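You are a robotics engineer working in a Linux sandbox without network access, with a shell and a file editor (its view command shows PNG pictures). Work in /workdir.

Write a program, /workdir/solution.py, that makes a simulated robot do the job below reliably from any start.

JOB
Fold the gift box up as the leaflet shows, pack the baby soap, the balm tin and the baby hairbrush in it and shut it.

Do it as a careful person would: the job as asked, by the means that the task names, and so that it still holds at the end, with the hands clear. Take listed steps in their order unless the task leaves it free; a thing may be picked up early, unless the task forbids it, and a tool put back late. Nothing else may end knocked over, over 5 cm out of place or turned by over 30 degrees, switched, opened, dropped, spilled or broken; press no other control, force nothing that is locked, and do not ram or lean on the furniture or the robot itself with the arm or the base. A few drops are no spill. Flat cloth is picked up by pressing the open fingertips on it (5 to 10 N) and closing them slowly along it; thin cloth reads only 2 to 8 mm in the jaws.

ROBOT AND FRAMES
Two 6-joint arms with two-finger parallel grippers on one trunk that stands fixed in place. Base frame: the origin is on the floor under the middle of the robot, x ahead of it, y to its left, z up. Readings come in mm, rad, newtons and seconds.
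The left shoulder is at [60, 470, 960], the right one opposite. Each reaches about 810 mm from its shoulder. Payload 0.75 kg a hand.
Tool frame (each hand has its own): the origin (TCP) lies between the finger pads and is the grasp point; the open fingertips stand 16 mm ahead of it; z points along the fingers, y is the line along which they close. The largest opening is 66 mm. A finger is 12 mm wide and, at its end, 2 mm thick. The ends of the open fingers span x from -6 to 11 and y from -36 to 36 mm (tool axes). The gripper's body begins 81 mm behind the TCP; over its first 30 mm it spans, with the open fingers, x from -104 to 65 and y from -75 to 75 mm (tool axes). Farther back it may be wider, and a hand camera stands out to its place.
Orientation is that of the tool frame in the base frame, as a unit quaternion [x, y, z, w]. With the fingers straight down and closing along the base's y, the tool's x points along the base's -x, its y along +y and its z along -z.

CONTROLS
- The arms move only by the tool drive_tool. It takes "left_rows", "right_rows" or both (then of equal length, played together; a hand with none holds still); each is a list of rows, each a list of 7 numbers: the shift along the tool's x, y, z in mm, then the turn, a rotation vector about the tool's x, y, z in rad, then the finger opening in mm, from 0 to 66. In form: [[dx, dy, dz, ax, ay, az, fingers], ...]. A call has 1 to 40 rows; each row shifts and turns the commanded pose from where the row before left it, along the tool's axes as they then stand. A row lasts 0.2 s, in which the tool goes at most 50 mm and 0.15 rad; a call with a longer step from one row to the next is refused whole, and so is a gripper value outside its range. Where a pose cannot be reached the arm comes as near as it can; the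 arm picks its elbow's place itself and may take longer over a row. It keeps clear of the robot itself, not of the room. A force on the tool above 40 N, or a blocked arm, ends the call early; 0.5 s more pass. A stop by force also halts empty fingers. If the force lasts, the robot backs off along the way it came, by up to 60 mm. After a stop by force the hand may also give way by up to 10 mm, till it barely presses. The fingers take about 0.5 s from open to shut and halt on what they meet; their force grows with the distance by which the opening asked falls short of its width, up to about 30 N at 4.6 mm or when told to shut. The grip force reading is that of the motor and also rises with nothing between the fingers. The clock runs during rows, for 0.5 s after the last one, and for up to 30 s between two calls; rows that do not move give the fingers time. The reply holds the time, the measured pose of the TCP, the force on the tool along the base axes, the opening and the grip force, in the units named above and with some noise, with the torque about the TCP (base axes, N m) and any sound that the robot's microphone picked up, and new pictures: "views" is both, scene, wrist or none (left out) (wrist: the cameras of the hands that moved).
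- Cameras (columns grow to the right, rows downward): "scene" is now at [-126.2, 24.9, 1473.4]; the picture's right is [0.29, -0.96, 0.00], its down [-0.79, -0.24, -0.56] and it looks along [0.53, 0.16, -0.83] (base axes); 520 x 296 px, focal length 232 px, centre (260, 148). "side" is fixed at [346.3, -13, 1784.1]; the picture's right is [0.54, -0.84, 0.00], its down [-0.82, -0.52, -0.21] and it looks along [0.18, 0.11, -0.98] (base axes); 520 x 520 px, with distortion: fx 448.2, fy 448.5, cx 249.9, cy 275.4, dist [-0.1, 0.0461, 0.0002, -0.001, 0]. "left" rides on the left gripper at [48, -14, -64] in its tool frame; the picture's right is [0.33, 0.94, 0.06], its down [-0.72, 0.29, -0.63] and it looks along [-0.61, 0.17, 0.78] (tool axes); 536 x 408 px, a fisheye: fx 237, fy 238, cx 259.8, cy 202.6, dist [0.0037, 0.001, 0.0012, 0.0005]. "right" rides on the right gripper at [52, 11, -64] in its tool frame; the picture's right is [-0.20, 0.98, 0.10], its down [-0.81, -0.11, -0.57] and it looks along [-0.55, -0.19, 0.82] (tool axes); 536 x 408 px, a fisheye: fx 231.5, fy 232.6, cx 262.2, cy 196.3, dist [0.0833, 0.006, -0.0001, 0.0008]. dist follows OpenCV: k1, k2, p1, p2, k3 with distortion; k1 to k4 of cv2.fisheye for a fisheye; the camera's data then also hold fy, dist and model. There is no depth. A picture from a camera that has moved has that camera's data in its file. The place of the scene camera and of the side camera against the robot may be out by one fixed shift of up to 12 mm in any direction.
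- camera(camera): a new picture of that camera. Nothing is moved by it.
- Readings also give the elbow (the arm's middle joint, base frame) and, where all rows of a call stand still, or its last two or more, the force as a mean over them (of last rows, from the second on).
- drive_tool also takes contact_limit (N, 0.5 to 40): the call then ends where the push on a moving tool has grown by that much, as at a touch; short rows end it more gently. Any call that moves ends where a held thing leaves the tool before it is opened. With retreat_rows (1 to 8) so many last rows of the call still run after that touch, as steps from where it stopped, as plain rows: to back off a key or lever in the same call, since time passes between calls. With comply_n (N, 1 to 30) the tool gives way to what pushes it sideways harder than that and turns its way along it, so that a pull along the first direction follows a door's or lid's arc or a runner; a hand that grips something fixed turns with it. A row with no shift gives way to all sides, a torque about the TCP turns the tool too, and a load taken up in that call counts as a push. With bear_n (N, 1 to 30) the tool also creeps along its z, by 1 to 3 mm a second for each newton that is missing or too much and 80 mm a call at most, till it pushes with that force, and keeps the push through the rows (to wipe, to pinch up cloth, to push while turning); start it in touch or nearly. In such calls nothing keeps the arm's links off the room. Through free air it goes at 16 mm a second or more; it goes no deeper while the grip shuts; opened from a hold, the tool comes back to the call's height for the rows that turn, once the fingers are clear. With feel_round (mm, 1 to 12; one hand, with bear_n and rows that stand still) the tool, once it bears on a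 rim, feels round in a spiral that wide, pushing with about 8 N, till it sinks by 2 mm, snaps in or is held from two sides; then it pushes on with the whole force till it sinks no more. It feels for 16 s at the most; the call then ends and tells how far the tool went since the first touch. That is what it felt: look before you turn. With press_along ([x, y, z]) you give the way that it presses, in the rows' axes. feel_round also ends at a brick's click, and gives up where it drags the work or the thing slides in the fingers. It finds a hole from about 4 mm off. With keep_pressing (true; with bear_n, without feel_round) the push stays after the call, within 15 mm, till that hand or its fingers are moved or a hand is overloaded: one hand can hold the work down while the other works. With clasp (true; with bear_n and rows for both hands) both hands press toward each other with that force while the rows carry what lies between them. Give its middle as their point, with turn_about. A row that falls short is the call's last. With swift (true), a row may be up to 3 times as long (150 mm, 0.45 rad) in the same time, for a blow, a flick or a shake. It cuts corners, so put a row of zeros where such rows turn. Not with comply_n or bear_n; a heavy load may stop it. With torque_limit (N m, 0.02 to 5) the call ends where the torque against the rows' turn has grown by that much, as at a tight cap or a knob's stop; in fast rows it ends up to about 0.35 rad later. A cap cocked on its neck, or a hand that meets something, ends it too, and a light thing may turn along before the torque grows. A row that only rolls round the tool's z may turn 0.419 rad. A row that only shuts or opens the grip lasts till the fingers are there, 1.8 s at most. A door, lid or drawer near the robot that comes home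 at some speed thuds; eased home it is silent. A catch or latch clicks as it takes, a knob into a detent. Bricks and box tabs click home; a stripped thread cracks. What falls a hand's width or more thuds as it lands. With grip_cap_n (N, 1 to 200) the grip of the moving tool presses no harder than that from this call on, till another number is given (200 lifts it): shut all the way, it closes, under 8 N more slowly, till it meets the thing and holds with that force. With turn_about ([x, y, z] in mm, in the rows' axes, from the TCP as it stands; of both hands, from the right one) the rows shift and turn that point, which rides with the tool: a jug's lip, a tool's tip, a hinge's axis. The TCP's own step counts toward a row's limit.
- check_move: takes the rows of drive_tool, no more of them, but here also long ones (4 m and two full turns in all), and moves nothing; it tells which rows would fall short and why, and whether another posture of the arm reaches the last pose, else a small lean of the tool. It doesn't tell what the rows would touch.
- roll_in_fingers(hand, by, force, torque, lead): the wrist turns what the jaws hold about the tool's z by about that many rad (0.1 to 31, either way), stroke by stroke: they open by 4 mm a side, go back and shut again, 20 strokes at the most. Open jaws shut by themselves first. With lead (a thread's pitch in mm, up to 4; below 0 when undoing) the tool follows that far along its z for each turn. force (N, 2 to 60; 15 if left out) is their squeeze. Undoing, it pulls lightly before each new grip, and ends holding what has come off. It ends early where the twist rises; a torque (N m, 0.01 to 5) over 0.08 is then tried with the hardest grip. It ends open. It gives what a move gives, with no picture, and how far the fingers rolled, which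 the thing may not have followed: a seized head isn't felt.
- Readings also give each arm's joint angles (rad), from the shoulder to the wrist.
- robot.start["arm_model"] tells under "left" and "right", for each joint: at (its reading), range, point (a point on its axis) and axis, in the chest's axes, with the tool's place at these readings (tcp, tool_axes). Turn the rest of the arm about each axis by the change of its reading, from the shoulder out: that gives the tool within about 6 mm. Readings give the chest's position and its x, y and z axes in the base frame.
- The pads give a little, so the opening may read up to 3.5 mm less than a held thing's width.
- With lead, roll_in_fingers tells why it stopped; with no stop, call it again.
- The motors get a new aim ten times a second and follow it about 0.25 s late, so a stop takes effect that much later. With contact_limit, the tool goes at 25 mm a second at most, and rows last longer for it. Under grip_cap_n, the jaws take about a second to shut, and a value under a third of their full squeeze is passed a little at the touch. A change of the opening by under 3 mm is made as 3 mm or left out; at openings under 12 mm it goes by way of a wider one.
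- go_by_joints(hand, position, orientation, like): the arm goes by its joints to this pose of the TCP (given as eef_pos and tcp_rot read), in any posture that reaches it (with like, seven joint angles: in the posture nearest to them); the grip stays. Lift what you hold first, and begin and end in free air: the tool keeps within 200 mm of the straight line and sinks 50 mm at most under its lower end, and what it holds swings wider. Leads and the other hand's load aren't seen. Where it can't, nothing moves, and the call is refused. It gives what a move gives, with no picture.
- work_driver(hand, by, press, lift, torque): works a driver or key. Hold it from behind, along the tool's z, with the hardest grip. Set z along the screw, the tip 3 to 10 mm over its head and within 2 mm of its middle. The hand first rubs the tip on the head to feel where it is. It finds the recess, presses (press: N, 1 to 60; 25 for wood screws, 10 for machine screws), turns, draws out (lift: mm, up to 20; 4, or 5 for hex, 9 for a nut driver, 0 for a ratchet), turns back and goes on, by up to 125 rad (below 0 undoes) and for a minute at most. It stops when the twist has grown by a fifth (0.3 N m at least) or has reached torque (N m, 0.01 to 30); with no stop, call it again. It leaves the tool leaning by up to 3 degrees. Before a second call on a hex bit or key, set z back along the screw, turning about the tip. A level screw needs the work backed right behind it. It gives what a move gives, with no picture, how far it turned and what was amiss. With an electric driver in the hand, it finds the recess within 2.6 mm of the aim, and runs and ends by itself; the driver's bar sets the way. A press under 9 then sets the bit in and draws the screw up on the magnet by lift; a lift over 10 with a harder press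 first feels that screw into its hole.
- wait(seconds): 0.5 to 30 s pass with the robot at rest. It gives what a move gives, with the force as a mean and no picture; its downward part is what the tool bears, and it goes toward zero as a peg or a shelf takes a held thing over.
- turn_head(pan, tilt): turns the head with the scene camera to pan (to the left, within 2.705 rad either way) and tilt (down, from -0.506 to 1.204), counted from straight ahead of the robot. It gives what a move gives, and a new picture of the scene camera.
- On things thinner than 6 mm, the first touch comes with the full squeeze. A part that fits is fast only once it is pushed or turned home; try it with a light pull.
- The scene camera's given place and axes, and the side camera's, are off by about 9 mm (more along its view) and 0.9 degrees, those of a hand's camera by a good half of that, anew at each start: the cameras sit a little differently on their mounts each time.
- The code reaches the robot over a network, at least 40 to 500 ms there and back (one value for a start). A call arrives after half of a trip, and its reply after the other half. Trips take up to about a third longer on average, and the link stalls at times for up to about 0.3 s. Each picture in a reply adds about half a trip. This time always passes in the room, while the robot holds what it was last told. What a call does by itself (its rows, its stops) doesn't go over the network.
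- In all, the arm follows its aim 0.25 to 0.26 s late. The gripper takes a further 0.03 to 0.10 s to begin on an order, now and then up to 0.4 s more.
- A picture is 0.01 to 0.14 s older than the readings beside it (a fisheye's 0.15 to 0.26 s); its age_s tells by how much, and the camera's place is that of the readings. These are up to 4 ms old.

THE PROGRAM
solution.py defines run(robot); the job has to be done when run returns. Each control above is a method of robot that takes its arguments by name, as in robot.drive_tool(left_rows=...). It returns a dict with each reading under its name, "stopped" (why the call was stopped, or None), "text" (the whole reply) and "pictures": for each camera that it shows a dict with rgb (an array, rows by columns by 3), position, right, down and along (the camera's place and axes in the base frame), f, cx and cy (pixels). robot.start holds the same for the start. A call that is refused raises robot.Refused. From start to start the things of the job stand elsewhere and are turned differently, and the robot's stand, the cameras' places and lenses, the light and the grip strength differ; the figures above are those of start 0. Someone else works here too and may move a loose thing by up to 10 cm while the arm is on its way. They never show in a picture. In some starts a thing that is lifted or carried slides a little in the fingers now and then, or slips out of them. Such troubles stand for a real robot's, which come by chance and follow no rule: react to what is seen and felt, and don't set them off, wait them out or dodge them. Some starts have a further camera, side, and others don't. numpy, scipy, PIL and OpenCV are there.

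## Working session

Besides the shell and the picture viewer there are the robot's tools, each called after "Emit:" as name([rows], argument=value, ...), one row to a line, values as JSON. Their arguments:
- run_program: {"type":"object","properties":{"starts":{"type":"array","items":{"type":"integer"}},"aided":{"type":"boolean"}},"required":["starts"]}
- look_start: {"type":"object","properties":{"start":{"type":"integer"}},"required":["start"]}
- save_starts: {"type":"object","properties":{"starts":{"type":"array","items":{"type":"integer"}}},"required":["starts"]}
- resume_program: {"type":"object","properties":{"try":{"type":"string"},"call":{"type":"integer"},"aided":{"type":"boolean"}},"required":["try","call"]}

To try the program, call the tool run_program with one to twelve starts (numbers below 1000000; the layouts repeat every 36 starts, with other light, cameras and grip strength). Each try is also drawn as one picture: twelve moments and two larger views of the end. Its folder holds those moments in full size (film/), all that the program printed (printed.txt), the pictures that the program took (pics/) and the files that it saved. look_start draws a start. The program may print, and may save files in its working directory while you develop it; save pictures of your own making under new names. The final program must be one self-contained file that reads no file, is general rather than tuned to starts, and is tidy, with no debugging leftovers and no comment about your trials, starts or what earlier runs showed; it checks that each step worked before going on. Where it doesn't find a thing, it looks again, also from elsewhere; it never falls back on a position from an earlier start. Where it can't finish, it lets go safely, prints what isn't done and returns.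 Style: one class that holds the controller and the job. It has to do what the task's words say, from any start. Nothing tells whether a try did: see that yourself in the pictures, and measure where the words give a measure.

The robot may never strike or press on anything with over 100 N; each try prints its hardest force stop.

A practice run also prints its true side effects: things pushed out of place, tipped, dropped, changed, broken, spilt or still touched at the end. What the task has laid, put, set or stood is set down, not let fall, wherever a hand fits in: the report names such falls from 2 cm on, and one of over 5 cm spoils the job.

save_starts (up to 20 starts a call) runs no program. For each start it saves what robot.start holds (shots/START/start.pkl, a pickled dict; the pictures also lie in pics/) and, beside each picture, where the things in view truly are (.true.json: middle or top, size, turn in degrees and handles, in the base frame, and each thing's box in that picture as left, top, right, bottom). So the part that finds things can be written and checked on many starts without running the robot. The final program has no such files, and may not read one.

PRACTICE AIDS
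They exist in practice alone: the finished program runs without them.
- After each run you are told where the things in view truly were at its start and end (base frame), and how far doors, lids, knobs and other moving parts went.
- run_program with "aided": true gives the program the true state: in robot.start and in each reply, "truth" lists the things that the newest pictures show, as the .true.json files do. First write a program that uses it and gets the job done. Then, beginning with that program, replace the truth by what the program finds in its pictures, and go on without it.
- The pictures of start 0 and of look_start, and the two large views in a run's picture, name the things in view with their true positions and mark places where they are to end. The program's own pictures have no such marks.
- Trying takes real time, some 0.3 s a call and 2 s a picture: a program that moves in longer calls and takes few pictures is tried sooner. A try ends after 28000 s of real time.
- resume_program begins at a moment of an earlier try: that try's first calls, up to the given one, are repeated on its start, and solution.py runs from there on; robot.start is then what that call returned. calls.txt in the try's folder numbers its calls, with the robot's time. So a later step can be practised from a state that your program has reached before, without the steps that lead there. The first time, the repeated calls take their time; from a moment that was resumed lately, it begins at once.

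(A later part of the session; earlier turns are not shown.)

```bash
cd /workdir && wc src/*.py && cat x.py && cat x2.py | head -60; ls runs/114_start290
```

```text
   285   2183  14290 src/a_geom.py
    77    356   5835 src/aid.py
   269   2063  14881 src/b_pix.py
   299   1993  16856 src/c_ctrl.py
   312   2321  19619 src/d_see.py
   407   2874  23154 src/e_fold.py
   130    927   7328 src/f_slide.py
   227   1560  13217 src/g_pack.py
   167    855   8156 src/h_job.py
  2173  15132 123336 total
def run(robot):
    j=Aided(robot)
    try:
        j.work()
    except Exception:
        import traceback;print(traceback.format_exc()[-600:])
    j.save()
def run(robot):
    j=None
    for run_,call in RESUMES if robot.start.get('clock',1)>0 else ():
        L=pickle.load(open(f'/workdir/runs/{run_}/log.pkl','rb'));t=[e['r'] for e in L[:call+1] if 'left_eef_pos' in e['r']][-1];del L
        if all(np.abs(np.subtract(t[a+'_eef_pos'],robot.start[a+'_eef_pos'])).max()<3 for a in ARMS): j=Aided(robot,(run_,call));break
    try:
        if j: body(j,run_,call)
        else: j=Aided(robot);j.work()
    except Exception:
        import traceback;print(traceback.format_exc()[-600:])
    j.save()
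RESUMES=[('108_start251',768),('108_start251',819)]
def body(j,run_,call):
    j.last_step=('fold the right wing',1)
    if call==819: j.look('floor','wall top')
    j.fold_and_pack()
calls.txt
film
film.png
pics
printed.txt
solution.py
```

View /workdir/runs/114_start290/film.png

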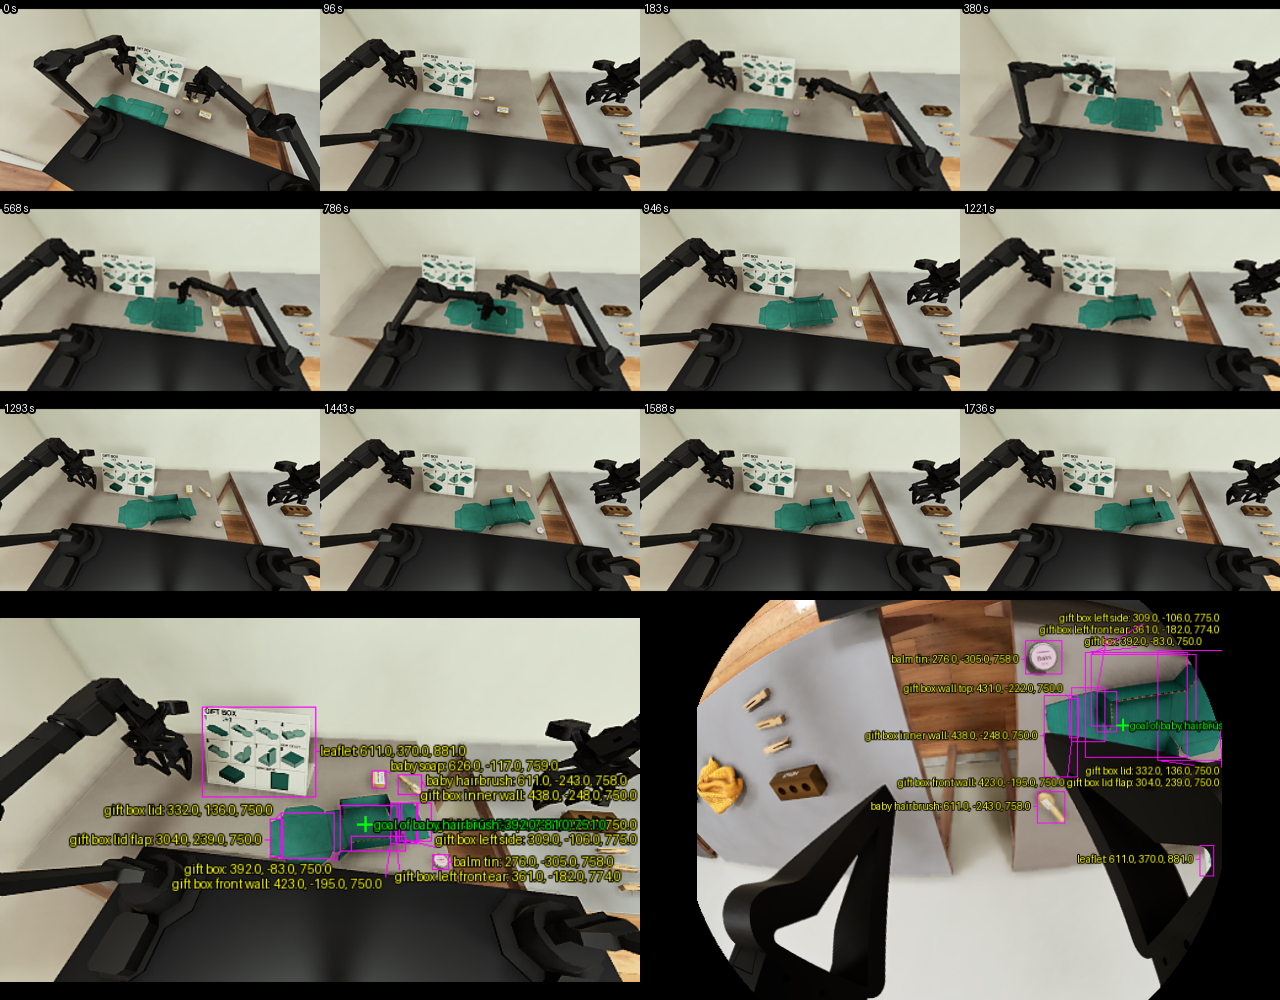

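```bash
cd /workdir && cat src/a_geom.py
```

```text
"""Folds a roll-end gift box, packs three things in it and shuts it, with two soft arms.

Lengths are in mm, forces in N and hinge angles in degrees. The box frame has its origin in
the middle of the box's floor, y toward the lid and z up.
"""
import re
from collections import Counter, namedtuple
from itertools import product

import cv2
import numpy as np
from scipy.linalg import block_diag
from scipy.ndimage import map_coordinates
from scipy.optimize import least_squares
from scipy.spatial import ConvexHull, cKDTree
from scipy.spatial.distance import cdist
from scipy.spatial.transform import Rotation

X, Y, Z = np.eye(3)
ZERO = np.zeros(3)

# The arms.
ARMS = ("left", "right")
OTHER = {"left": "right", "right": "left"}
MIRROR = {"left": -1.0, "right": 1.0}
SHOULDER = {"left": np.array([60.0, 470, 960]), "right": np.array([60.0, -470, 960])}
UPPER_ARM, FOREARM, HAND, CRANK = np.hypot(300, 59.55), 300.0, 199.74, np.arctan2(59.55, 300)
JOINT_LOW = np.array([-1.6, -1.2, 0.55, -2.3, 0.25, -2.9])    # off the stops and the singular postures
JOINT_HIGH = np.array([1.9, 1.17, 2.9, 2.3, 2.1, 2.9])
STIFFNESS = np.array([70, 265, 270, 80, 90, 40]) * 1e3        # N mm per rad
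LAG = np.r_[np.zeros(6), 0, -21, -14, -45, -94, 0, 0.5, 15, 7, 2.2, 3.8, 1.6, np.zeros(6)] * 1e-3   # see lag_terms
LAG_SPREAD = np.r_[[8e3] * 3, [20] * 3, 0, 5, 5, 40, 30, 0, 1.5, 4, 3, 2, 2, 2, 1.5, [3] * 5] * 1e-3
WORK_PLACE = np.array([400.0, 0, 800])
PARKED = np.array([0.25, -0.55, 2.0, 0.0, 1.6, 0.0])
TIP = np.array([3.5, 0.0, 16.0])                              # between the fingers' ends, tool frame
GENTLE, FIRM = 9, 200                                         # caps on the grip's force
PLATE_EDGE, PLATE_TOP = 195.0, 835.0                          # the plate that carries the arms

# Where the fingertips are to be, how the hand is turned and opened, and how it pushes there.
Way = namedtuple("Way", "tip rot grip push", defaults=(0.0, ZERO))
Panel = namedtuple("Panel", "parent hinge axis outline")
Thing = namedtuple("Thing", "centre heading size")
# A step of the job: its name, its planning and its doing, what both are told, and the hinges that it may move.
Step = namedtuple("Step", "title plan act details moved")


def mirrored(outline):
    return [(-x, y) for x, y in outline[::-1]]


def whole(half):
    return half + mirrored(half)


# The blank. Floor and back wall both turn about the crease between them, which stays on the table.
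CARD, WALL = 3.0, 49.0
SIDE = [(86.5, -88.2), (135.5, -88.2), (135.5, 88.2), (86.5, 88.2)]
FRONT_EAR = [(90.5, -147.3), (123.5, -147.3), (133.6, -127.4), (133.6, -88.2), (90.5, -88.2)]
BACK_EAR = [(90.5, 88.2), (133.6, 88.2), (133.6, 126.1), (123.5, 146.1), (90.5, 146.1)]
WING = [(82, 147.5), (96.6, 153.7), (108.8, 167.3), (122.8, 192.9), (122.8, 292.6), (82, 309)]
PANELS = {
    "floor": Panel(None, 91.5 * Y, -X, whole([(86.5, -91.6), (86.5, 91.5)])),
    "left side": Panel("floor", -86.5 * X, Y, mirrored(SIDE)),
    "right side": Panel("floor", 86.5 * X, -Y, SIDE),
    "left front ear": Panel("left side", -88.2 * Y, -X, mirrored(FRONT_EAR)),
    "right front ear": Panel("right side", -88.2 * Y, -X, FRONT_EAR),
    "left back ear": Panel("left side", 88.2 * Y, X, mirrored(BACK_EAR)),
    "right back ear": Panel("right side", 88.2 * Y, X, BACK_EAR),
    "front wall": Panel("floor", -91.6 * Y, -X, whole([(87.5, -140.7), (87.5, -91.6)])),
    "wall top": Panel("front wall", -140.7 * Y, -X, whole([(84, -147.5), (84, -140.7)])),
    "inner wall": Panel("wall top", -147.5 * Y, -X, whole(
        [(29.8, -193.6), (31.8, -196.5), (63.3, -196.5), (65.3, -193.6), (80.8, -193.6), (83.6, -147.5)])),
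    "back wall": Panel(None, 91.5 * Y, X, whole([(87.5, 91.5), (87.5, 140.5)])),
    "lid": Panel("back wall", 140.5 * Y, X, whole([(82, 140.5), (82, 315.9)])),
    "left wing": Panel("lid", -82 * X, Y, mirrored(WING)),
    "right wing": Panel("lid", 82 * X, -Y, WING),
    "flap": Panel("lid", 313.8 * Y, X, whole([(77.8, 313.8), (65.1, 356)])),
}


def unit(v):
    return v / (np.linalg.norm(v, axis=-1, keepdims=True) + 1e-12)


def spin(axis, angle):
    """Rotation matrices about a unit axis, for one angle in rad or an array of them."""
    k = np.array([[0, -axis[2], axis[1]], [axis[2], 0, -axis[0]], [-axis[1], axis[0], 0]])
    angle = np.asarray(angle)[..., None, None]
    return np.eye(3) + np.sin(angle) * k + (1 - np.cos(angle)) * (k @ k)


def turn(axis, degrees):
    return spin(axis, np.radians(degrees))


def rotvec(matrix):
    return Rotation.from_matrix(matrix).as_rotvec()


def bearing(v):
    return np.degrees(np.arctan2(v[1], v[0]))


def pointing(heading, lean=0.0, sway=0.0, roll=0.0):
    """Fingers down, with their ends leant toward a heading and swayed to its left, rolled about themselves."""
    return turn(Z, heading) @ turn(Y, -lean) @ turn(X, sway) @ turn(Z, roll) @ np.diag([-1.0, 1, -1])


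def forward(arm, q):
    """TCP, tool axes, joint places and joint axes for joint angles q of shape (..., 6)."""
    m, q = MIRROR[arm], np.moveaxis(q, -1, 0)
    waist = spin(Z, m * q[0])
    elbow = SHOULDER[arm] + (waist @ spin(Y, q[1] + CRANK))[..., 2] * UPPER_ARM
    fore = waist @ spin(Y, q[1] + q[2]) @ spin(Z, m * q[3])
    wrist = elbow + fore[..., 2] * FOREARM
    rot = fore @ spin(Y, q[4]) @ spin(Z, m * q[5])
    shoulder = np.broadcast_to(SHOULDER[arm], wrist.shape)
    places = np.stack([shoulder, shoulder, elbow, wrist, wrist, wrist], -2)
    axes = np.stack([m * waist[..., 2], waist[..., 1], waist[..., 1],
                     m * fore[..., 2], fore[..., 1], m * rot[..., 2]], -2)
    return wrist + rot[..., 2] * HAND, rot, places, axes


def inverse(arm, tcp, rot):
    """Joint angles, elbow up and wrist bent down; a pose out of reach gives a straight elbow."""
    m, d = MIRROR[arm], tcp - rot[..., 2] * HAND - SHOULDER[arm]
    span = np.linalg.norm(d, axis=-1)
    waist, slope = np.arctan2(d[..., 1], d[..., 0]), np.arccos(d[..., 2] / span)
    upper = slope - np.arccos(np.clip((UPPER_ARM ** 2 + span ** 2 - FOREARM ** 2) / (2 * UPPER_ARM * span), -1, 1))
    fore = slope + np.arccos(np.clip((FOREARM ** 2 + span ** 2 - UPPER_ARM ** 2) / (2 * FOREARM * span), -1, 1))
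    w = np.swapaxes(spin(Z, waist) @ spin(Y, fore), -1, -2) @ rot
    return np.stack([m * waist, upper - CRANK, fore - upper + CRANK, m * np.arctan2(w[..., 1, 2], w[..., 0, 2]),
                     np.arccos(np.clip(w[..., 2, 2], -1, 1)), m * np.arctan2(w[..., 2, 1], -w[..., 2, 0])], -1)


def lag_terms(arm, q, sense):
    """How the joints' lag depends on an error in the commanded pose, on sag, on friction and on a local rest."""
    tcp, _, places, axes = forward(arm, q)
    jacobian = np.hstack([np.cross(axes, WORK_PLACE - places), axes]).T
    masses = np.array([0.3 * places[1] + 0.7 * places[2], (places[2] + places[3]) / 2, (places[3] + tcp) / 2])
    moments = -np.cross(axes[:, None], masses - places[:, None])[..., 2] / 1000
    weight = (moments * [[0, 0, 0], [1, 1, 1], [0, 1, 1], [0, 0, 1], [0, 0, 1], [0, 0, 0]]).sum(1)
    return np.hstack([np.linalg.inv(jacobian), np.diag(weight), np.diag(sense), np.eye(6)])


def hand_balls():
    """Balls that cover a hand: x, y, z, radius, and the share of the opening by which y grows."""
    balls = [(3.5 - 0.07 * d, s * (0.8 + 0.2 * d), 16 - d, 3.5 + 0.27 * d, s / 2)
             for d in (8, 20, 36, 56, 80) for s in (-1, 1)]
    balls += [(-7, s * 20, -92, 27, s / 2) for s in (-1, 1)]
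    balls += [(-7, y, -100, 30, 0) for y in (-36, 0, 36)]
    balls += [(-82, 0, -104, 31, 0), (-50, 0, -112, 22, 0), (52, 0, -74, 27, 0),
              (0, 0, -135, 38, 0), (0, 0, -190, 38, 0)]
    return np.array(balls)


HAND_BALLS = hand_balls()
FINGER_BALLS = 8                                              # the first balls, which may touch the work
FOREARM_BALLS = np.linspace(0.15, 1, 6)[:, None]
RADII = np.r_[HAND_BALLS[:, 3], np.full(len(FOREARM_BALLS), 38.0)]


def arm_balls(arm, q, grip=66.0):
    """The middles of the balls that cover a hand and its forearm."""
    tcp, rot, places, _ = forward(arm, q)
    local = HAND_BALLS[:, :3] + np.asarray(grip)[..., None, None] * HAND_BALLS[:, 4:] * Y
    elbow, wrist = places[..., 2:3, :], places[..., 3:4, :]
    hand = tcp[..., None, :] + local @ np.swapaxes(rot, -1, -2)
    return np.concatenate([hand, wrist + FOREARM_BALLS * (elbow - wrist)], -2)


def panel_frames(pose, angles):
    """For each panel the rotation and shift that take its flat outline to where it now is."""
    frames, table = {}, (spin(Z, pose[3]), np.array(pose[:3], float))
    for name, panel in PANELS.items():
        rot, shift = frames.get(panel.parent, table)
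        fold = turn(panel.axis, angles.get(name, 0.0))
        frames[name] = (rot @ fold, shift + rot @ (panel.hinge - fold @ panel.hinge))
    return frames


def card_distance(points, frames):
    """Distance from points to the nearest of these panels, each taken as a rectangle."""
    nearest = np.full(points.shape[:-1], np.inf)
    for name, (rot, shift) in frames.items():
        outline = np.pad(PANELS[name].outline, ((0, 0), (0, 1)))
        local = (points - shift) @ rot
        nearest = np.minimum(nearest, np.linalg.norm(local - np.clip(local, outline.min(0), outline.max(0)), axis=-1))
    return nearest


def plate_distance(points):
    over = np.stack([points[..., 0] - PLATE_EDGE, points[..., 2] - PLATE_TOP], -1)
    return np.linalg.norm(np.maximum(over, 0), axis=-1) + np.minimum(over.max(-1), 0)


class Setback(Exception):
    """A step did not go as planned."""


def shifted(way, by):
    return way._replace(tip=way.tip + by)


def drawn_back(way):
    """Where an open hand has a good view of what it is to take."""
    return shifted(way, 25 * Z - 42 * way.rot[:, 2])._replace(grip=66.0)


def overhang(rot):
    """How far the lowest corner of a fingertip lies below the middle of its inner edge."""
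    return 4.85 * abs(rot[2, 0]) + 1.56 * abs(rot[2, 1])


def finger_section(rot, up, height):
    """The corners of the shut fingers' section at this height over their tip, from the tip."""
    corners = np.array(list(product((-4.85, 4.85), (-1.56, 1.56), (0,)))) @ rot.T
    edges = np.array(list(product((-0.349, 0.209), (-0.416, 0.416), (-1,)))) @ rot.T
    return corners + edges * np.maximum((height - corners @ up) / np.maximum(edges @ up, 0.1), 0)[:, None]


def outline_of(thing):
    """Points all over the top and the bottom of a loose thing."""
    grid = np.array(list(product(np.linspace(-0.5, 0.5, 7), (-0.5, 0, 0.5), (-0.5, 0.5))))
    grid[:, :2] /= np.maximum(1, np.hypot(*grid.T[:2]) / (0.5 if thing.size[0] == thing.size[1] else 1))[:, None]
    return thing.centre + (grid * thing.size) @ turn(Z, thing.heading).T


def distance_to(thing, points):
    """Distance from points to a loose thing, seen from above."""
    radius = thing.size[0] / 2 * (thing.size[0] == thing.size[1])
    beyond = abs((points - thing.centre) @ turn(Z, thing.heading)) - thing.size / 2 + radius
    return np.linalg.norm(np.maximum(beyond[..., :2], 0), axis=-1) - radius


def crowding(room):
    """The cost of having only so much room."""
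    return np.where(room > 3, (np.maximum(30 - room, 0) / 8) ** 2, np.inf)


HOLD_POSTURES = np.array(list(product((0, 15, 27, 36, 44, 52), (-30, -15, 0, 15, 30), range(-135, 136, 45)))).T
HOLD_TURNS = pointing(0, *HOLD_POSTURES)
HOLD_COSTS = (HOLD_POSTURES[0] / 35) ** 2 + (HOLD_POSTURES[1] / 30) ** 2 + (HOLD_POSTURES[2] / 150) ** 2
ANY_POSTURES = np.array([(heading, lean, 0, roll) for lean in (0, 15, 27, 36, 44) for roll in range(0, 360, 45)
                         for heading in range(0, 360, 30 if lean else 360)]).T
ANY_TURNS, ANY_COSTS = pointing(*ANY_POSTURES), (ANY_POSTURES[1] / 25) ** 2
BALANCE = 65.0                                                # y of the flat box's centre of mass
# Where each hand may press to slide the flat box: panel and y, best first.
STROKE_SPOTS = {"right": (("inner wall", -170), ("front wall", -116), ("floor", -30), ("floor", 40)),
                "left": (("lid", 280), ("lid", 220))}

# Panels that are folded while their neighbour lies flat: middle of the crease, way out, width, places along the edge,
# and how far they have to be bent to stay as they should when they spring back.
Fold = namedtuple("Fold", "middle out width places overbend")
FLAT_FOLDS = {
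    "left side": Fold(-86.5 * X, -X, 49, [-50, -25, 0, 25, 50], 167),
    "right side": Fold(86.5 * X, X, 49, [-50, -25, 0, 25, 50], 167),
    "inner wall": Fold(-147.5 * Y, -Y, 46.1, [-12, 0, 12], 147),
    "left wing": Fold(-82 * X + 243 * Y, -X, 40.8, [-30, 0, 30], 172),
    "right wing": Fold(82 * X + 243 * Y, X, 40.8, [-30, 0, 30], 172),
    "flap": Fold(313.8 * Y, Y, 42.2, [-30, 0, 30], 100),
}
EARS = {f"{hand} side": (f"{hand} front ear", f"{hand} back ear") for hand in ("right", "left")}
FREE_FLOOR = np.array([[0, 8], [68, 68]])                     # middle and half size
FRONT = ("front wall", "left front ear", "right front ear")
# Where the finished walls can be pinched: x, y, the heading of the jaws, and how far the hand may sway.
WALL_GRASPS = [(x, -88.2, 90, 40) for x in (-30, 0, 30)] + [(x, y, 0, 30) for x in (-86.5, 86.5) for y in (-25, 10)]
BITE_TILT, RELEASE_TILT, BITE_PRESS = 35.0, 42.0, 25.0
# The leading fingertip's way down the inner wall, from the front crease: y, z, lean, opening, push along y and z.
TUCK_PATH = [(4, 66, 30, 44, 6, -3), (12, 64, 30, 44, 7, -6), (19, 58, 30, 44, 4, -7), (26, 49, 28, 44, 2, -6),
             (33, 38, 20, 39, 0, -4), (36, 25, 10, 39, 0, -3), (33, 14, 2, 35, 0, -3), (30, 4, -3, 32, 0, -3),
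             (29, 3, -3, 30, 0, -1)]
# How far from its edge the lid is pushed, by its slope. Once its crease has given, only a low push takes the back
# wall along.
HIGH_PUSH = (110, 142, 157, 160), (25, 120, 120, 114)
LOW_PUSH = (85, 90, 142, 157, 160), (25, 150, 150, 120, 114)
Jaws = namedtuple("Jaws", "crease out rot")


def astride(jaws, heel, tilt, opening):
    """The way that has one finger on the card, so far out from a crease, and the other raised by a tilt."""
    raised = turn(np.cross(jaws.out, Z), tilt)
    rot = raised @ jaws.rot
    return Way(jaws.crease + heel * jaws.out + (CARD / 2 + overhang(rot)) * Z + opening / 2 * raised @ jaws.out,
               rot, opening)
```

```bash
cd /workdir && cat src/c_ctrl.py src/h_job.py
```

```text
class GiftBoxJob:
    """The controller of the two arms, and the job."""

    def __init__(self, robot):
        self.robot, self.reading = robot, robot.start
        self.offsets = {arm: np.zeros(6) for arm in ARMS}     # true joint angles less the read ones
        self.shift = {arm: np.zeros(3) for arm in ARMS}       # true place of the arm less the stated one
        self.lag = {arm: LAG.copy() for arm in ARMS}
        self.lag_doubt = {arm: np.diag(LAG_SPREAD ** 2) for arm in ARMS}
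        self.grip = {arm: float(np.clip(self.reading[arm + "_grip_width"], 0, 66)) for arm in ARMS}
        self.aim, self.push, self.trim, self.sense, self.command = {}, {}, {}, {}, {}
        for arm in ARMS:
            self.take_over(arm)
        self.lens, self.bracket, self.blind = {}, {}, {}
        self.mount = {name: np.zeros(6) for name in (*ARMS, "scene")}     # how each camera is off its stated pose
        self.pose = np.array([0, 0, PLATE_TOP - 95, 0])       # the box: x, y, z and yaw in rad, until it is seen
        self.margin = 50.0                                    # kept from everything until the arms are calibrated
        self.shyness = 0.0                                    # kept from the robot itself, more after it has balked
        self.angles = {name: 0.0 for name in PANELS}
        self.tries = Counter()
        self.bent = Counter()                                 # the farthest that the jaws have felt each hinge go
        self.clicks = 0                                       # of tabs, since the front wall was last seen open
        self.things, self.packed, self.carrying = {}, set(), None
        self.leaflet, self.table = np.zeros((0, 3)), None

    # ---- Where the arms are

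    def joints(self, arm):
        return np.delete(np.array(self.reading[arm + "_joint angles"], float), 2)

    def take_over(self, arm):
        """Go on from where the arm is measured to be."""
        self.aim[arm], self.push[arm] = self.joints(arm), ZERO
        self.trim[arm], self.sense[arm] = np.zeros(6), np.zeros(6)
        self.forget_lag(arm, np.r_[:6, 18:24])
        self.command[arm] = forward(arm, self.aim[arm] + self.lead(arm))[:2]

    def forget_lag(self, arm, terms):
        doubt = self.lag_doubt[arm]
        self.lag[arm][terms] = doubt[terms] = doubt[:, terms] = 0
        doubt[terms, terms] = LAG_SPREAD[terms] ** 2

    def lead(self, arm):
        return lag_terms(arm, self.aim[arm], self.sense[arm]) @ self.lag[arm]

    def learn_lag(self, arm):
        """A Kalman step on how far the joints, at rest in free air, are from their aim."""
        terms, doubt = lag_terms(arm, self.aim[arm], self.sense[arm]), self.lag_doubt[arm]
        noise = 0.001 + LAG[12:18] * (1 - abs(self.sense[arm]))
        gain = doubt @ terms.T @ np.linalg.inv(terms @ doubt @ terms.T + np.diag(noise ** 2))
        self.lag[arm] += gain @ (self.aim[arm] + self.trim[arm] - self.joints(arm))
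        self.lag_doubt[arm] = doubt - gain @ terms @ doubt

    def fingertips(self, arm, q=None):
        """The true place of the fingertips and the true tool axes, now or at read joint angles q."""
        tcp, rot, _, _ = forward(arm, (self.joints(arm) if q is None else q) + self.offsets[arm])
        return tcp + rot @ TIP + self.shift[arm], rot

    def solve(self, arm, tip, rot):
        return inverse(arm, tip - rot @ TIP - self.shift[arm], rot) - self.offsets[arm]

    def in_room(self, way):
        rot = spin(Z, self.pose[3])
        return Way(self.pose[:3] + rot @ way.tip, rot @ way.rot, way.grip, rot @ way.push)

    def in_box(self, point):
        return (point - self.pose[:3]) @ spin(Z, self.pose[3])

    def tip_in_box(self, arm):
        return self.in_box(self.fingertips(arm)[0])

    # ---- Driving the soft joints

    def drive(self, steps, **options):
        """Play steps (joint angles, opening, push, trim), leading each joint by its load and its friction."""
        first, count = 0, max(len(s) for s in steps.values()) + 2     # the last rows stand still
        while first < count:
            rows = {arm + "_rows": [self.row(arm, *s[min(i, len(s) - 1)]) for i in range(first, min(count, first + 40))]
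                    for arm, s in steps.items()}
            self.reading = self.robot.drive_tool(**rows, **options)
            stop, short = self.reading["stopped"] or "", "out of reach" in self.reading["text"]
            self.clicks += sum(heard.count("click") for heard in re.findall(r"heard:.*", self.reading["text"]))
            self.shyness = min(self.shyness + 6 * short, 18)
            if stop:                                          # a stop relaxes both arms
                steps = {arm: steps.get(arm, [self.step(arm)]) for arm in ARMS}
            for arm in steps if stop or short else ():
                self.take_over(arm)
            if short or stop and (self.carrying or "left the tool" not in stop):
                raise Setback(stop or "a pose was out of reach")
            first = min(first + int(row[1]), count - 2) if (row := re.search(r"row (\d+)", stop)) else first + 40

    def step(self, arm):
        return self.aim[arm], self.grip[arm], self.push[arm], self.trim[arm]

    def row(self, arm, q, grip, push, trim):
        tcp, rot, places, axes = forward(arm, q)
        load = np.cross(axes, tcp + rot @ TIP - places) @ push / STIFFNESS
        stuck = self.sense[arm] * (push[2] > -8)              # under a firm press, friction lasts only as long as motion
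        self.sense[arm] = np.clip(stuck + (q - self.aim[arm]) / 0.0015, -1, 1)
        if push[2] < -8:
            self.sense[arm][1:3] = np.maximum(self.sense[arm][1:3], 0)
        self.aim[arm], self.grip[arm], self.push[arm], self.trim[arm] = q, grip, push, trim
        tcp, rot, _, _ = forward(arm, q + load + trim + self.lead(arm))
        place, axes = self.command[arm]
        step, twist = (tcp - place) @ axes, rotvec(axes.T @ rot)
        step, twist = step / max(1, np.linalg.norm(step) / 49.5), twist / max(1, np.linalg.norm(twist) / 0.149)
        self.command[arm] = place + axes @ step, axes @ Rotation.from_rotvec(twist).as_matrix()
        return [*map(float, step), *map(float, twist), float(np.clip(grip, 0, 66))]

    def move(self, ways, pace=25.0, keep_trim=False, **options):
        """Take one hand, or both in step, in straight lines through ways given in the box frame."""
        last = {arm: Way(*self.fingertips(arm, self.aim[arm]), push=self.push[arm]) for arm in ways}
        steps = {arm: [] for arm in ways}
        for goals in zip(*ways.values()):
            goals = dict(zip(ways, map(self.in_room, goals)))
            twists = {arm: rotvec(last[arm].rot.T @ way.rot) for arm, way in goals.items()}
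            count = int(np.ceil(max(max(np.linalg.norm(way.tip - last[arm].tip) / pace, np.linalg.norm(twists[arm]) / 0.08,
                                        np.linalg.norm(way.push - last[arm].push) / 4, 1) for arm, way in goals.items())))
            for (arm, way), t in product(goals.items(), np.arange(1, count + 1) / count):
                tip, rot, _, push = last[arm]
                q = self.solve(arm, tip + t * (way.tip - tip), rot @ Rotation.from_rotvec(t * twists[arm]).as_matrix())
                steps[arm].append((q, way.grip, push + t * (way.push - push)))
            last = goals
        for arm, path in steps.items():
            fade = np.linspace(1, float(keep_trim), len(path) + 1)[1:]
            steps[arm] = [(*step, share * self.trim[arm]) for step, share in zip(path, fade)]
        self.drive(steps, **options)

    def miss(self, arm):
        """From where the fingertips are meant to be to where they are, along the box's axes."""
        return (self.fingertips(arm)[0] - self.fingertips(arm, self.aim[arm])[0]) @ spin(Z, self.pose[3])

    def settle(self, arm, within=1.2, tries=3):
        """In free air: learn how the joints lag, and make up for it."""
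        for left in range(tries, -1, -1):
            self.learn_lag(arm)
            if not left or np.linalg.norm(self.miss(arm)) < within:
                return
            lag = self.aim[arm] - self.joints(arm)
            self.sense[arm] = np.where(abs(lag) > 0.001, np.sign(lag), self.sense[arm])
            self.drive({arm: [self.step(arm)]})

    def track(self, arm, ways, pace=5.0):
        """Follow ways against a load that is not known well, trimming the joints by their lag after each."""
        for way in ways:
            self.move({arm: [way]}, pace, keep_trim=True)
            self.trim[arm] = np.clip(self.trim[arm] + 0.7 * (self.aim[arm] - self.joints(arm)), -0.05, 0.05)

    def check_free(self, arm):
        if np.linalg.norm(self.reading[arm + "_force"]) > 23:
            raise Setback("the card jams")

    # ---- Choosing postures and routes

    def clearance(self, arm, q, grip, panels, touching=True):
        """Room between each ball of an arm and the table, the robot's plate, the leaflet, loose things and these panels."""
        balls = arm_balls(arm, q + self.offsets[arm], grip) + self.shift[arm]
        as_robot_sees = arm_balls(arm, q) - [self.shyness, 0, self.shyness + 12]      # open, and pressing down
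        room = np.minimum(plate_distance(balls), plate_distance(as_robot_sees))
        loose = self.things.values() if self.packed < set(SIZES) else ()
        clutter = np.vstack([self.leaflet, *map(outline_of, loose)])
        room = np.minimum(room, cKDTree(clutter).query(balls, distance_upper_bound=90 + self.margin)[0])
        frames = panel_frames(self.pose, self.angles)
        table = balls[..., 2] - self.pose[2] - RADII
        card = card_distance(balls, {name: frames[name] for name in panels}) - RADII
        if touching:
            table[..., :FINGER_BALLS] += 30
            card[..., :FINGER_BALLS] = 3 * card[..., :FINGER_BALLS] + 6
        return np.minimum(room - RADII, np.minimum(table, card)) - self.margin

    def standing(self, but=()):
        """The panels that are off the table, but for these and what hangs on them."""
        frames, names, skipped = panel_frames(self.pose, self.angles), [], set(but)
        for name, panel in PANELS.items():
            if panel.parent in skipped:
                skipped.add(name)
            if name not in skipped and frames[name][0][2, 2] < 0.99:
                names.append(name)
        return names

    def rate(self, arm, options, panels):
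        """(cost, option, joint angles) for those options (own cost, ways, details) that an arm can do, best first."""
        if not options:
            return []
        rot = spin(Z, self.pose[3])
        tips = np.array([[way.tip for way in option[1]] for option in options]) @ rot.T + self.pose[:3]
        q = self.solve(arm, tips, rot @ np.array([[way.rot for way in option[1]] for option in options]))
        spare = np.minimum(q - JOINT_LOW, JOINT_HIGH - q).min((1, 2))
        able = np.flatnonzero((spare > 0) & (abs(np.diff(q, axis=1)).max((1, 2), initial=0) < 2))
        if not len(able):
            return []
        room = self.clearance(arm, q[able], [[way.grip for way in options[i][1]] for i in able], panels).min((1, 2))
        costs = np.array([options[i][0] for i in able]) + crowding(room) + 40 * np.maximum(0.15 - spare[able], 0)
        return [(costs[i], options[able[i]], q[able[i]]) for i in np.argsort(costs) if np.isfinite(costs[i])]

    def choose(self, options, panels=(), arms=ARMS):
        """The best (cost, arm, option) for a step that one hand does alone."""
        best = [(cost, arm, option) for arm in arms for cost, option, _ in self.rate(arm, options, panels)[:1]]
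        if not best:
            raise Setback("out of reach")
        return min(best, key=lambda b: b[0])

    def side_axes(self, side):
        """The way up a side wall that is propped from within, and the way in from its face."""
        rot = turn(PANELS[side].axis, min(self.angles[side], 85))
        return rot @ unit(PANELS[side].hinge), rot @ Z

    def borne(self, spot):
        """Whether the table is under a spot of the box, so that it can be pressed."""
        return self.on_table(self.pose[:3] + spin(Z, self.pose[3]) @ spot) > 8

    def holds(self, arm, spots, propped=None):
        """Options for pressing shut fingers on one of these spots, moved over to prop a side wall if one is named."""
        options = []
        ends = np.transpose([unit(PANELS[ear].hinge) * (self.angles[ear] > 50) for ear in EARS.get(propped, ())])
        for spot in spots:
            heading = bearing(np.r_[spot, 0] - self.in_box(SHOULDER[arm]))
            rots = turn(Z, heading) @ HOLD_TURNS
            for rot, cost in zip(rots, HOLD_COSTS):
                tip, inward = np.array([*spot, CARD / 2 + overhang(rot)]), ZERO
                if propped:
                    up, inward = self.side_axes(propped)
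                    section = tip + finger_section(rot, up, WALL - tip[2]) - PANELS[propped].hinge
                    corner = section[(section @ inward).argmin()]
                    tip[0] -= (corner @ inward - CARD / 2) / inward[0]
                    if abs(tip[0]) > 78 or abs(corner[1]) > 78 or (section @ ends).max() > 80:
                        continue
                options.append((cost, [Way(tip + 70 * Z + 18 * inward, rot), Way(tip, rot)], None))
        return [option for option in options if self.borne(option[1][1].tip)]

    def pair(self, options, moving, helps, propped=None):
        """The best (cost, working arm, its option, the other's ways) for a step that needs both hands."""
        best, in_way = (np.inf,), [name for name in self.standing() if name != propped]
        for arm in ARMS:
            works = self.rate(arm, options, self.standing(but=moving))
            holds = works and self.rate(OTHER[arm], helps(OTHER[arm]), in_way)
            if not holds:
                continue
            hold_costs = np.array([hold[0] for hold in holds])
            hold_balls = arm_balls(OTHER[arm], np.array([hold[2][1] for hold in holds])).reshape(-1, 3)
            for cost, option, q in works[:30]:
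                if cost + hold_costs[0] >= best[0]:
                    break
                gaps = (cdist(hold_balls, arm_balls(arm, q).reshape(-1, 3)) - np.tile(RADII, len(q))).min(1)
                apart = (gaps.reshape(-1, len(RADII)) - RADII).min(1)
                total = cost + hold_costs + crowding(1.5 * apart - 9 - self.shyness)
                if total.min() < best[0]:
                    best = total.min(), arm, option, holds[total.argmin()][1][1]
        if np.isinf(best[0]):
            raise Setback("out of reach")
        return best

    def route(self, arm, stops):
        path, last = [], self.aim[arm]
        for q in stops:
            tcp, rot, _, _ = forward(arm, np.linspace(last, q, 11))
            fastest = max(np.linalg.norm(np.diff(tcp, axis=0), axis=1).max() / 40,
                          np.linalg.norm(rotvec(np.swapaxes(rot[:-1], 1, 2) @ rot[1:]), axis=1).max() / 0.135)
            path += list(np.linspace(last, q, int(max(10 * fastest, abs(q - last).max() / 0.2)) + 2)[1:])
            last = q

    def travel(self, arm, goal, grip=None):
        """Go through free air to joint angles, over the top or by the parking place where the direct way is tight."""
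        grip = self.grip[arm] if grip is None else grip
        other = arm_balls(OTHER[arm], self.joints(OTHER[arm]))

        def raised(q, by):
            return q - [0, by, 0, 0, 0, 0]

        def room(path):
            grips = np.full(len(path), max(grip, self.grip[arm]))
            apart = (np.linalg.norm(arm_balls(arm, path)[:, :, None] - other, axis=-1) - RADII).min(-1) - RADII
            return np.minimum(self.clearance(arm, path, grips, self.standing(), touching=False), apart).min(1)

        routes = [[goal]] + [[raised(self.aim[arm], by), *via, raised(goal, by), goal]
                             for via in ([], [PARKED]) for by in (0.15, 0.3, 0.5)] + [[PARKED, goal]]
        paths = [self.route(arm, stops) for stops in routes]
        enough = min(35, room(np.array([self.aim[arm], goal])).min() - 3)
        path = max(paths, key=lambda p: min(room(p).min(), enough) - 0.01 * len(p))
        self.drive({arm: [(q, grip, ZERO, np.zeros(6)) for q in path]}, grip_cap_n=GENTLE if self.carrying else FIRM)

    def reach(self, arm, way):
        way = self.in_room(way)
        self.forget_lag(arm, np.r_[18:24])
        self.travel(arm, self.solve(arm, way.tip, way.rot), way.grip)
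        self.settle(arm, within=6)

    def parked(self, arm):
        return abs(self.aim[arm] - PARKED).max() < 0.05

    def park(self, arm):
        if not self.parked(arm):
            self.travel(arm, PARKED)

    def park_both(self):
        for arm in sorted(ARMS, key=lambda arm: -self.fingertips(arm)[0][2]):
            self.park(arm)

    # ---- The job

    def survey(self):
        """Find the box, the table and the leaflet, and calibrate from a safe height."""
        for arm in ARMS:
            self.view_of(arm, self.robot.start["pictures"][arm])
        self.drive({arm: [(q, 66.0, ZERO, np.zeros(6)) for q in self.route(arm, [PARKED])] for arm in ARMS})
        for pan in (0.12, 0.45, -0.25):
            self.robot.turn_head(pan=pan, tilt=0.88)
            self.bracket.pop("scene", None)
            if self.find_box(view := self.snap("scene")) > 0.25:
                break
        else:
            raise Setback("the box is not to be seen")
        self.find_leaflet(view)
        self.calibrate(4, [280])
        self.find_leaflet(view)
        self.find_table(view)
        self.margin = 0.0

    def arrange(self):
        """Bring the box to where both hands reach it, with room round it."""
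        self.find_things(self.head_view())
        poses, costs = self.berths()
        goal = poses[costs.argmin()]
        around = [goal + [x, y, 0, 0] for x, y in product((-25, 25), (-20, 20))]
        self.clear_way([*np.linspace(self.pose, goal, 6), *around])
        self.slide_box(goal)

    def let_go(self):
        """Free the hands from whatever they touch, and lift them."""
        for arm in ARMS:
            here = self.here(arm)
            self.move({arm: [here._replace(grip=min(66.0, self.opening(arm) + 16))] * 3}, grip_cap_n=FIRM)
        for arm in sorted(ARMS, key=lambda arm: -self.tip_in_box(arm)[2]):
            if self.tip_in_box(arm)[2] < 130:
                self.withdraw(arm)

    def goes_through(self, action, *details):
        try:
            action(*details)
        except (Setback, ValueError, self.robot.Refused) as setback:
            print("Setback:", str(setback).split("(the")[0])
            return False
        return True

    def attempt(self, action, *details):
        """Whether an action goes through; after a setback the hands are freed."""
        if self.goes_through(action, *details):
            return True
        for _ in range(3):
            if self.goes_through(self.let_go):
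                break
        return False

    def bite_step(self, name, *moved):
        return Step(title := f"fold the {name}", self.plan_bite, self.bite, (name, self.tries[title]), (name, *moved))

    def rolled(self):
        return self.angles["front wall"] > 82

    def tipped(self):
        return self.angles["floor"] > 10

    def lid_slope(self):
        return self.angles["back wall"] + self.angles["lid"]

    def ear_step(self, ears, enough):
        """The step for the first of these ears that is not folded far enough, if any."""
        for ear in ears:
            tries, side = self.tries[title := f"fold the {ear}"], PANELS[ear].parent
            if self.angles[ear] < (enough if tries < 4 else 72):
                return Step(title, self.plan_ear, self.fold_ear, (ear, 169 + 2 * min(tries, 2)), (side, *EARS[side]))
        return None

    def lowering_step(self, title):
        return Step(title, self.plan_tow, self.tow, (np.zeros(4), self.angles["floor"]), ("floor", "wall top"))

    def wall_step(self):
        """The next step for the side walls, their ears and the front wall."""
        angle, chain, back_ears = self.angles, ("front wall", *EARS), [back for _, back in EARS.values()]
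        presses = self.tries[title := "press the tabs home"]
        if self.rolled():
            if presses < (1 if self.clicks >= 2 else 3):
                return Step(title, self.plan_home, self.press_home, ((0, 47, -47)[presses], -86, 31), chain)
            return None if self.tries["fold the back wall"] else self.ear_step(back_ears, 83)
        self.clicks = self.tries[title] = 0
        if self.tipped():
            return self.lowering_step("lower the tray")
        for side, ears in EARS.items():
            if angle[side] < 50:
                return self.bite_step(side)
            tries = self.tries[title := f"set the {side} upright"]
            if angle[side] < (95, 88, 86, 82, 80, 0)[tries] and max(angle[ear] for ear in ears) < 25:
                return Step(title, self.plan_side, self.fold_side, (side, 157 + 2 * min(tries, 2)), (side, *ears))
        if step := self.ear_step(sum(EARS.values(), ()), 86 if angle["front wall"] < 30 else 72):
            return step
        if self.front_edge()[1] < 8:
            return self.bite_step("inner wall")
        if angle["front wall"] < 30:
            return Step("raise the front wall", self.plan_rise, self.raise_front, (), chain)
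        for side in EARS:
            if angle[side] < 87 and self.tries[f"true the {side}"] < 3:
                return Step(f"true the {side}", self.plan_true, self.true_side, (side,), (side,))
        return Step(title := "roll the inner wall in", self.plan_roll, self.roll_front, (self.tries[title],), chain)

    def lid_step(self):
        """The next step for the lid and what goes under it."""
        angle = self.angles
        if self.lid_slope() > 150:
            shut = self.lid_slope() > (170 if self.tries[title := "press the lid down"] else 175)
            return None if shut else Step(title, self.plan_home, self.press_home, (0, -72, 12), ("back wall",))
        for name, enough in (("right wing", 92), ("left wing", 92), ("flap", 42)):
            set_well = angle[name] >= enough and self.bent[name] >= 120 - 4 * self.tries[f"fold the {name}"]
            if not set_well and not self.tries["set the tray down"]:
                if self.tipped():
                    return self.bite_step(name, "floor")
                if self.lid_slope() > 33 and self.tries["tip the tray up"] < 2 * self.tries["fold the back wall"]:
                    return Step("tip the tray up", self.plan_tow, self.tow, (np.zeros(4), -42), ("floor",))
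                return Step("fold the back wall", self.plan_tip, self.tip_tray, (), ("floor", "wall top"))
        if self.tipped():
            return self.lowering_step("set the tray down")
        for name in PACKING_ORDER:
            if name not in self.packed:
                return Step(f"pack the {name}", self.plan_pack, self.pack, (name,), ())
        for name in ("left wing", "right wing"):
            if angle[name] < 91 and self.tries[title := f"bend the {name} in"] <= self.tries["shut the lid"]:
                return Step(title, self.plan_wing, self.bend_wing, (name,), (name,))
        return Step("shut the lid", self.plan_shut, self.shut_lid, (), ("back wall", "flap"))

    def do(self, step):
        self.bring_within_reach(step)
        self.clear_way([self.pose], 20)
        step.act(step.plan(*step.details), *step.details)

    def fold_and_pack(self):
        """Do what the box still needs, measuring it after every step."""
        while step := self.wall_step() or self.lid_step():
            if self.tries[step.title] >= {self.bite: 14, self.pack: 9}.get(step.act, 5):
                raise Setback(f"could not {step.title}")
            self.tries[step.title] += 1
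            self.attempt(self.do, step)
            self.insist(self.look, *step.moved)

    def insist(self, action, *details):
        if not any(self.attempt(action, *details) for _ in range(3)):
            raise Setback(f"could not {action.__name__}")

    def not_done(self):
        parts = {"folding the walls": self.rolled(), "folding the wings and the flap": self.tries["set the tray down"]}
        parts |= {f"packing the {name}": name in self.packed for name in PACKING_ORDER}
        return [part for part, done in parts.items() if not done] + ["shutting the lid"]

    def work(self):
        """Do the job, or as much of it as can be done, and leave the hands clear."""
        try:
            self.insist(self.survey)
            self.insist(self.arrange)
            self.insist(self.calibrate, 8, [150, 220])
            self.fold_and_pack()
            print("The box is folded, packed and shut.")
        except Exception as trouble:
            print(f"Giving up: {trouble}. Not done: {', '.join(self.not_done())}.")
            self.attempt(self.let_go)
        for arm in ARMS:
            self.attempt(self.park, arm)
```

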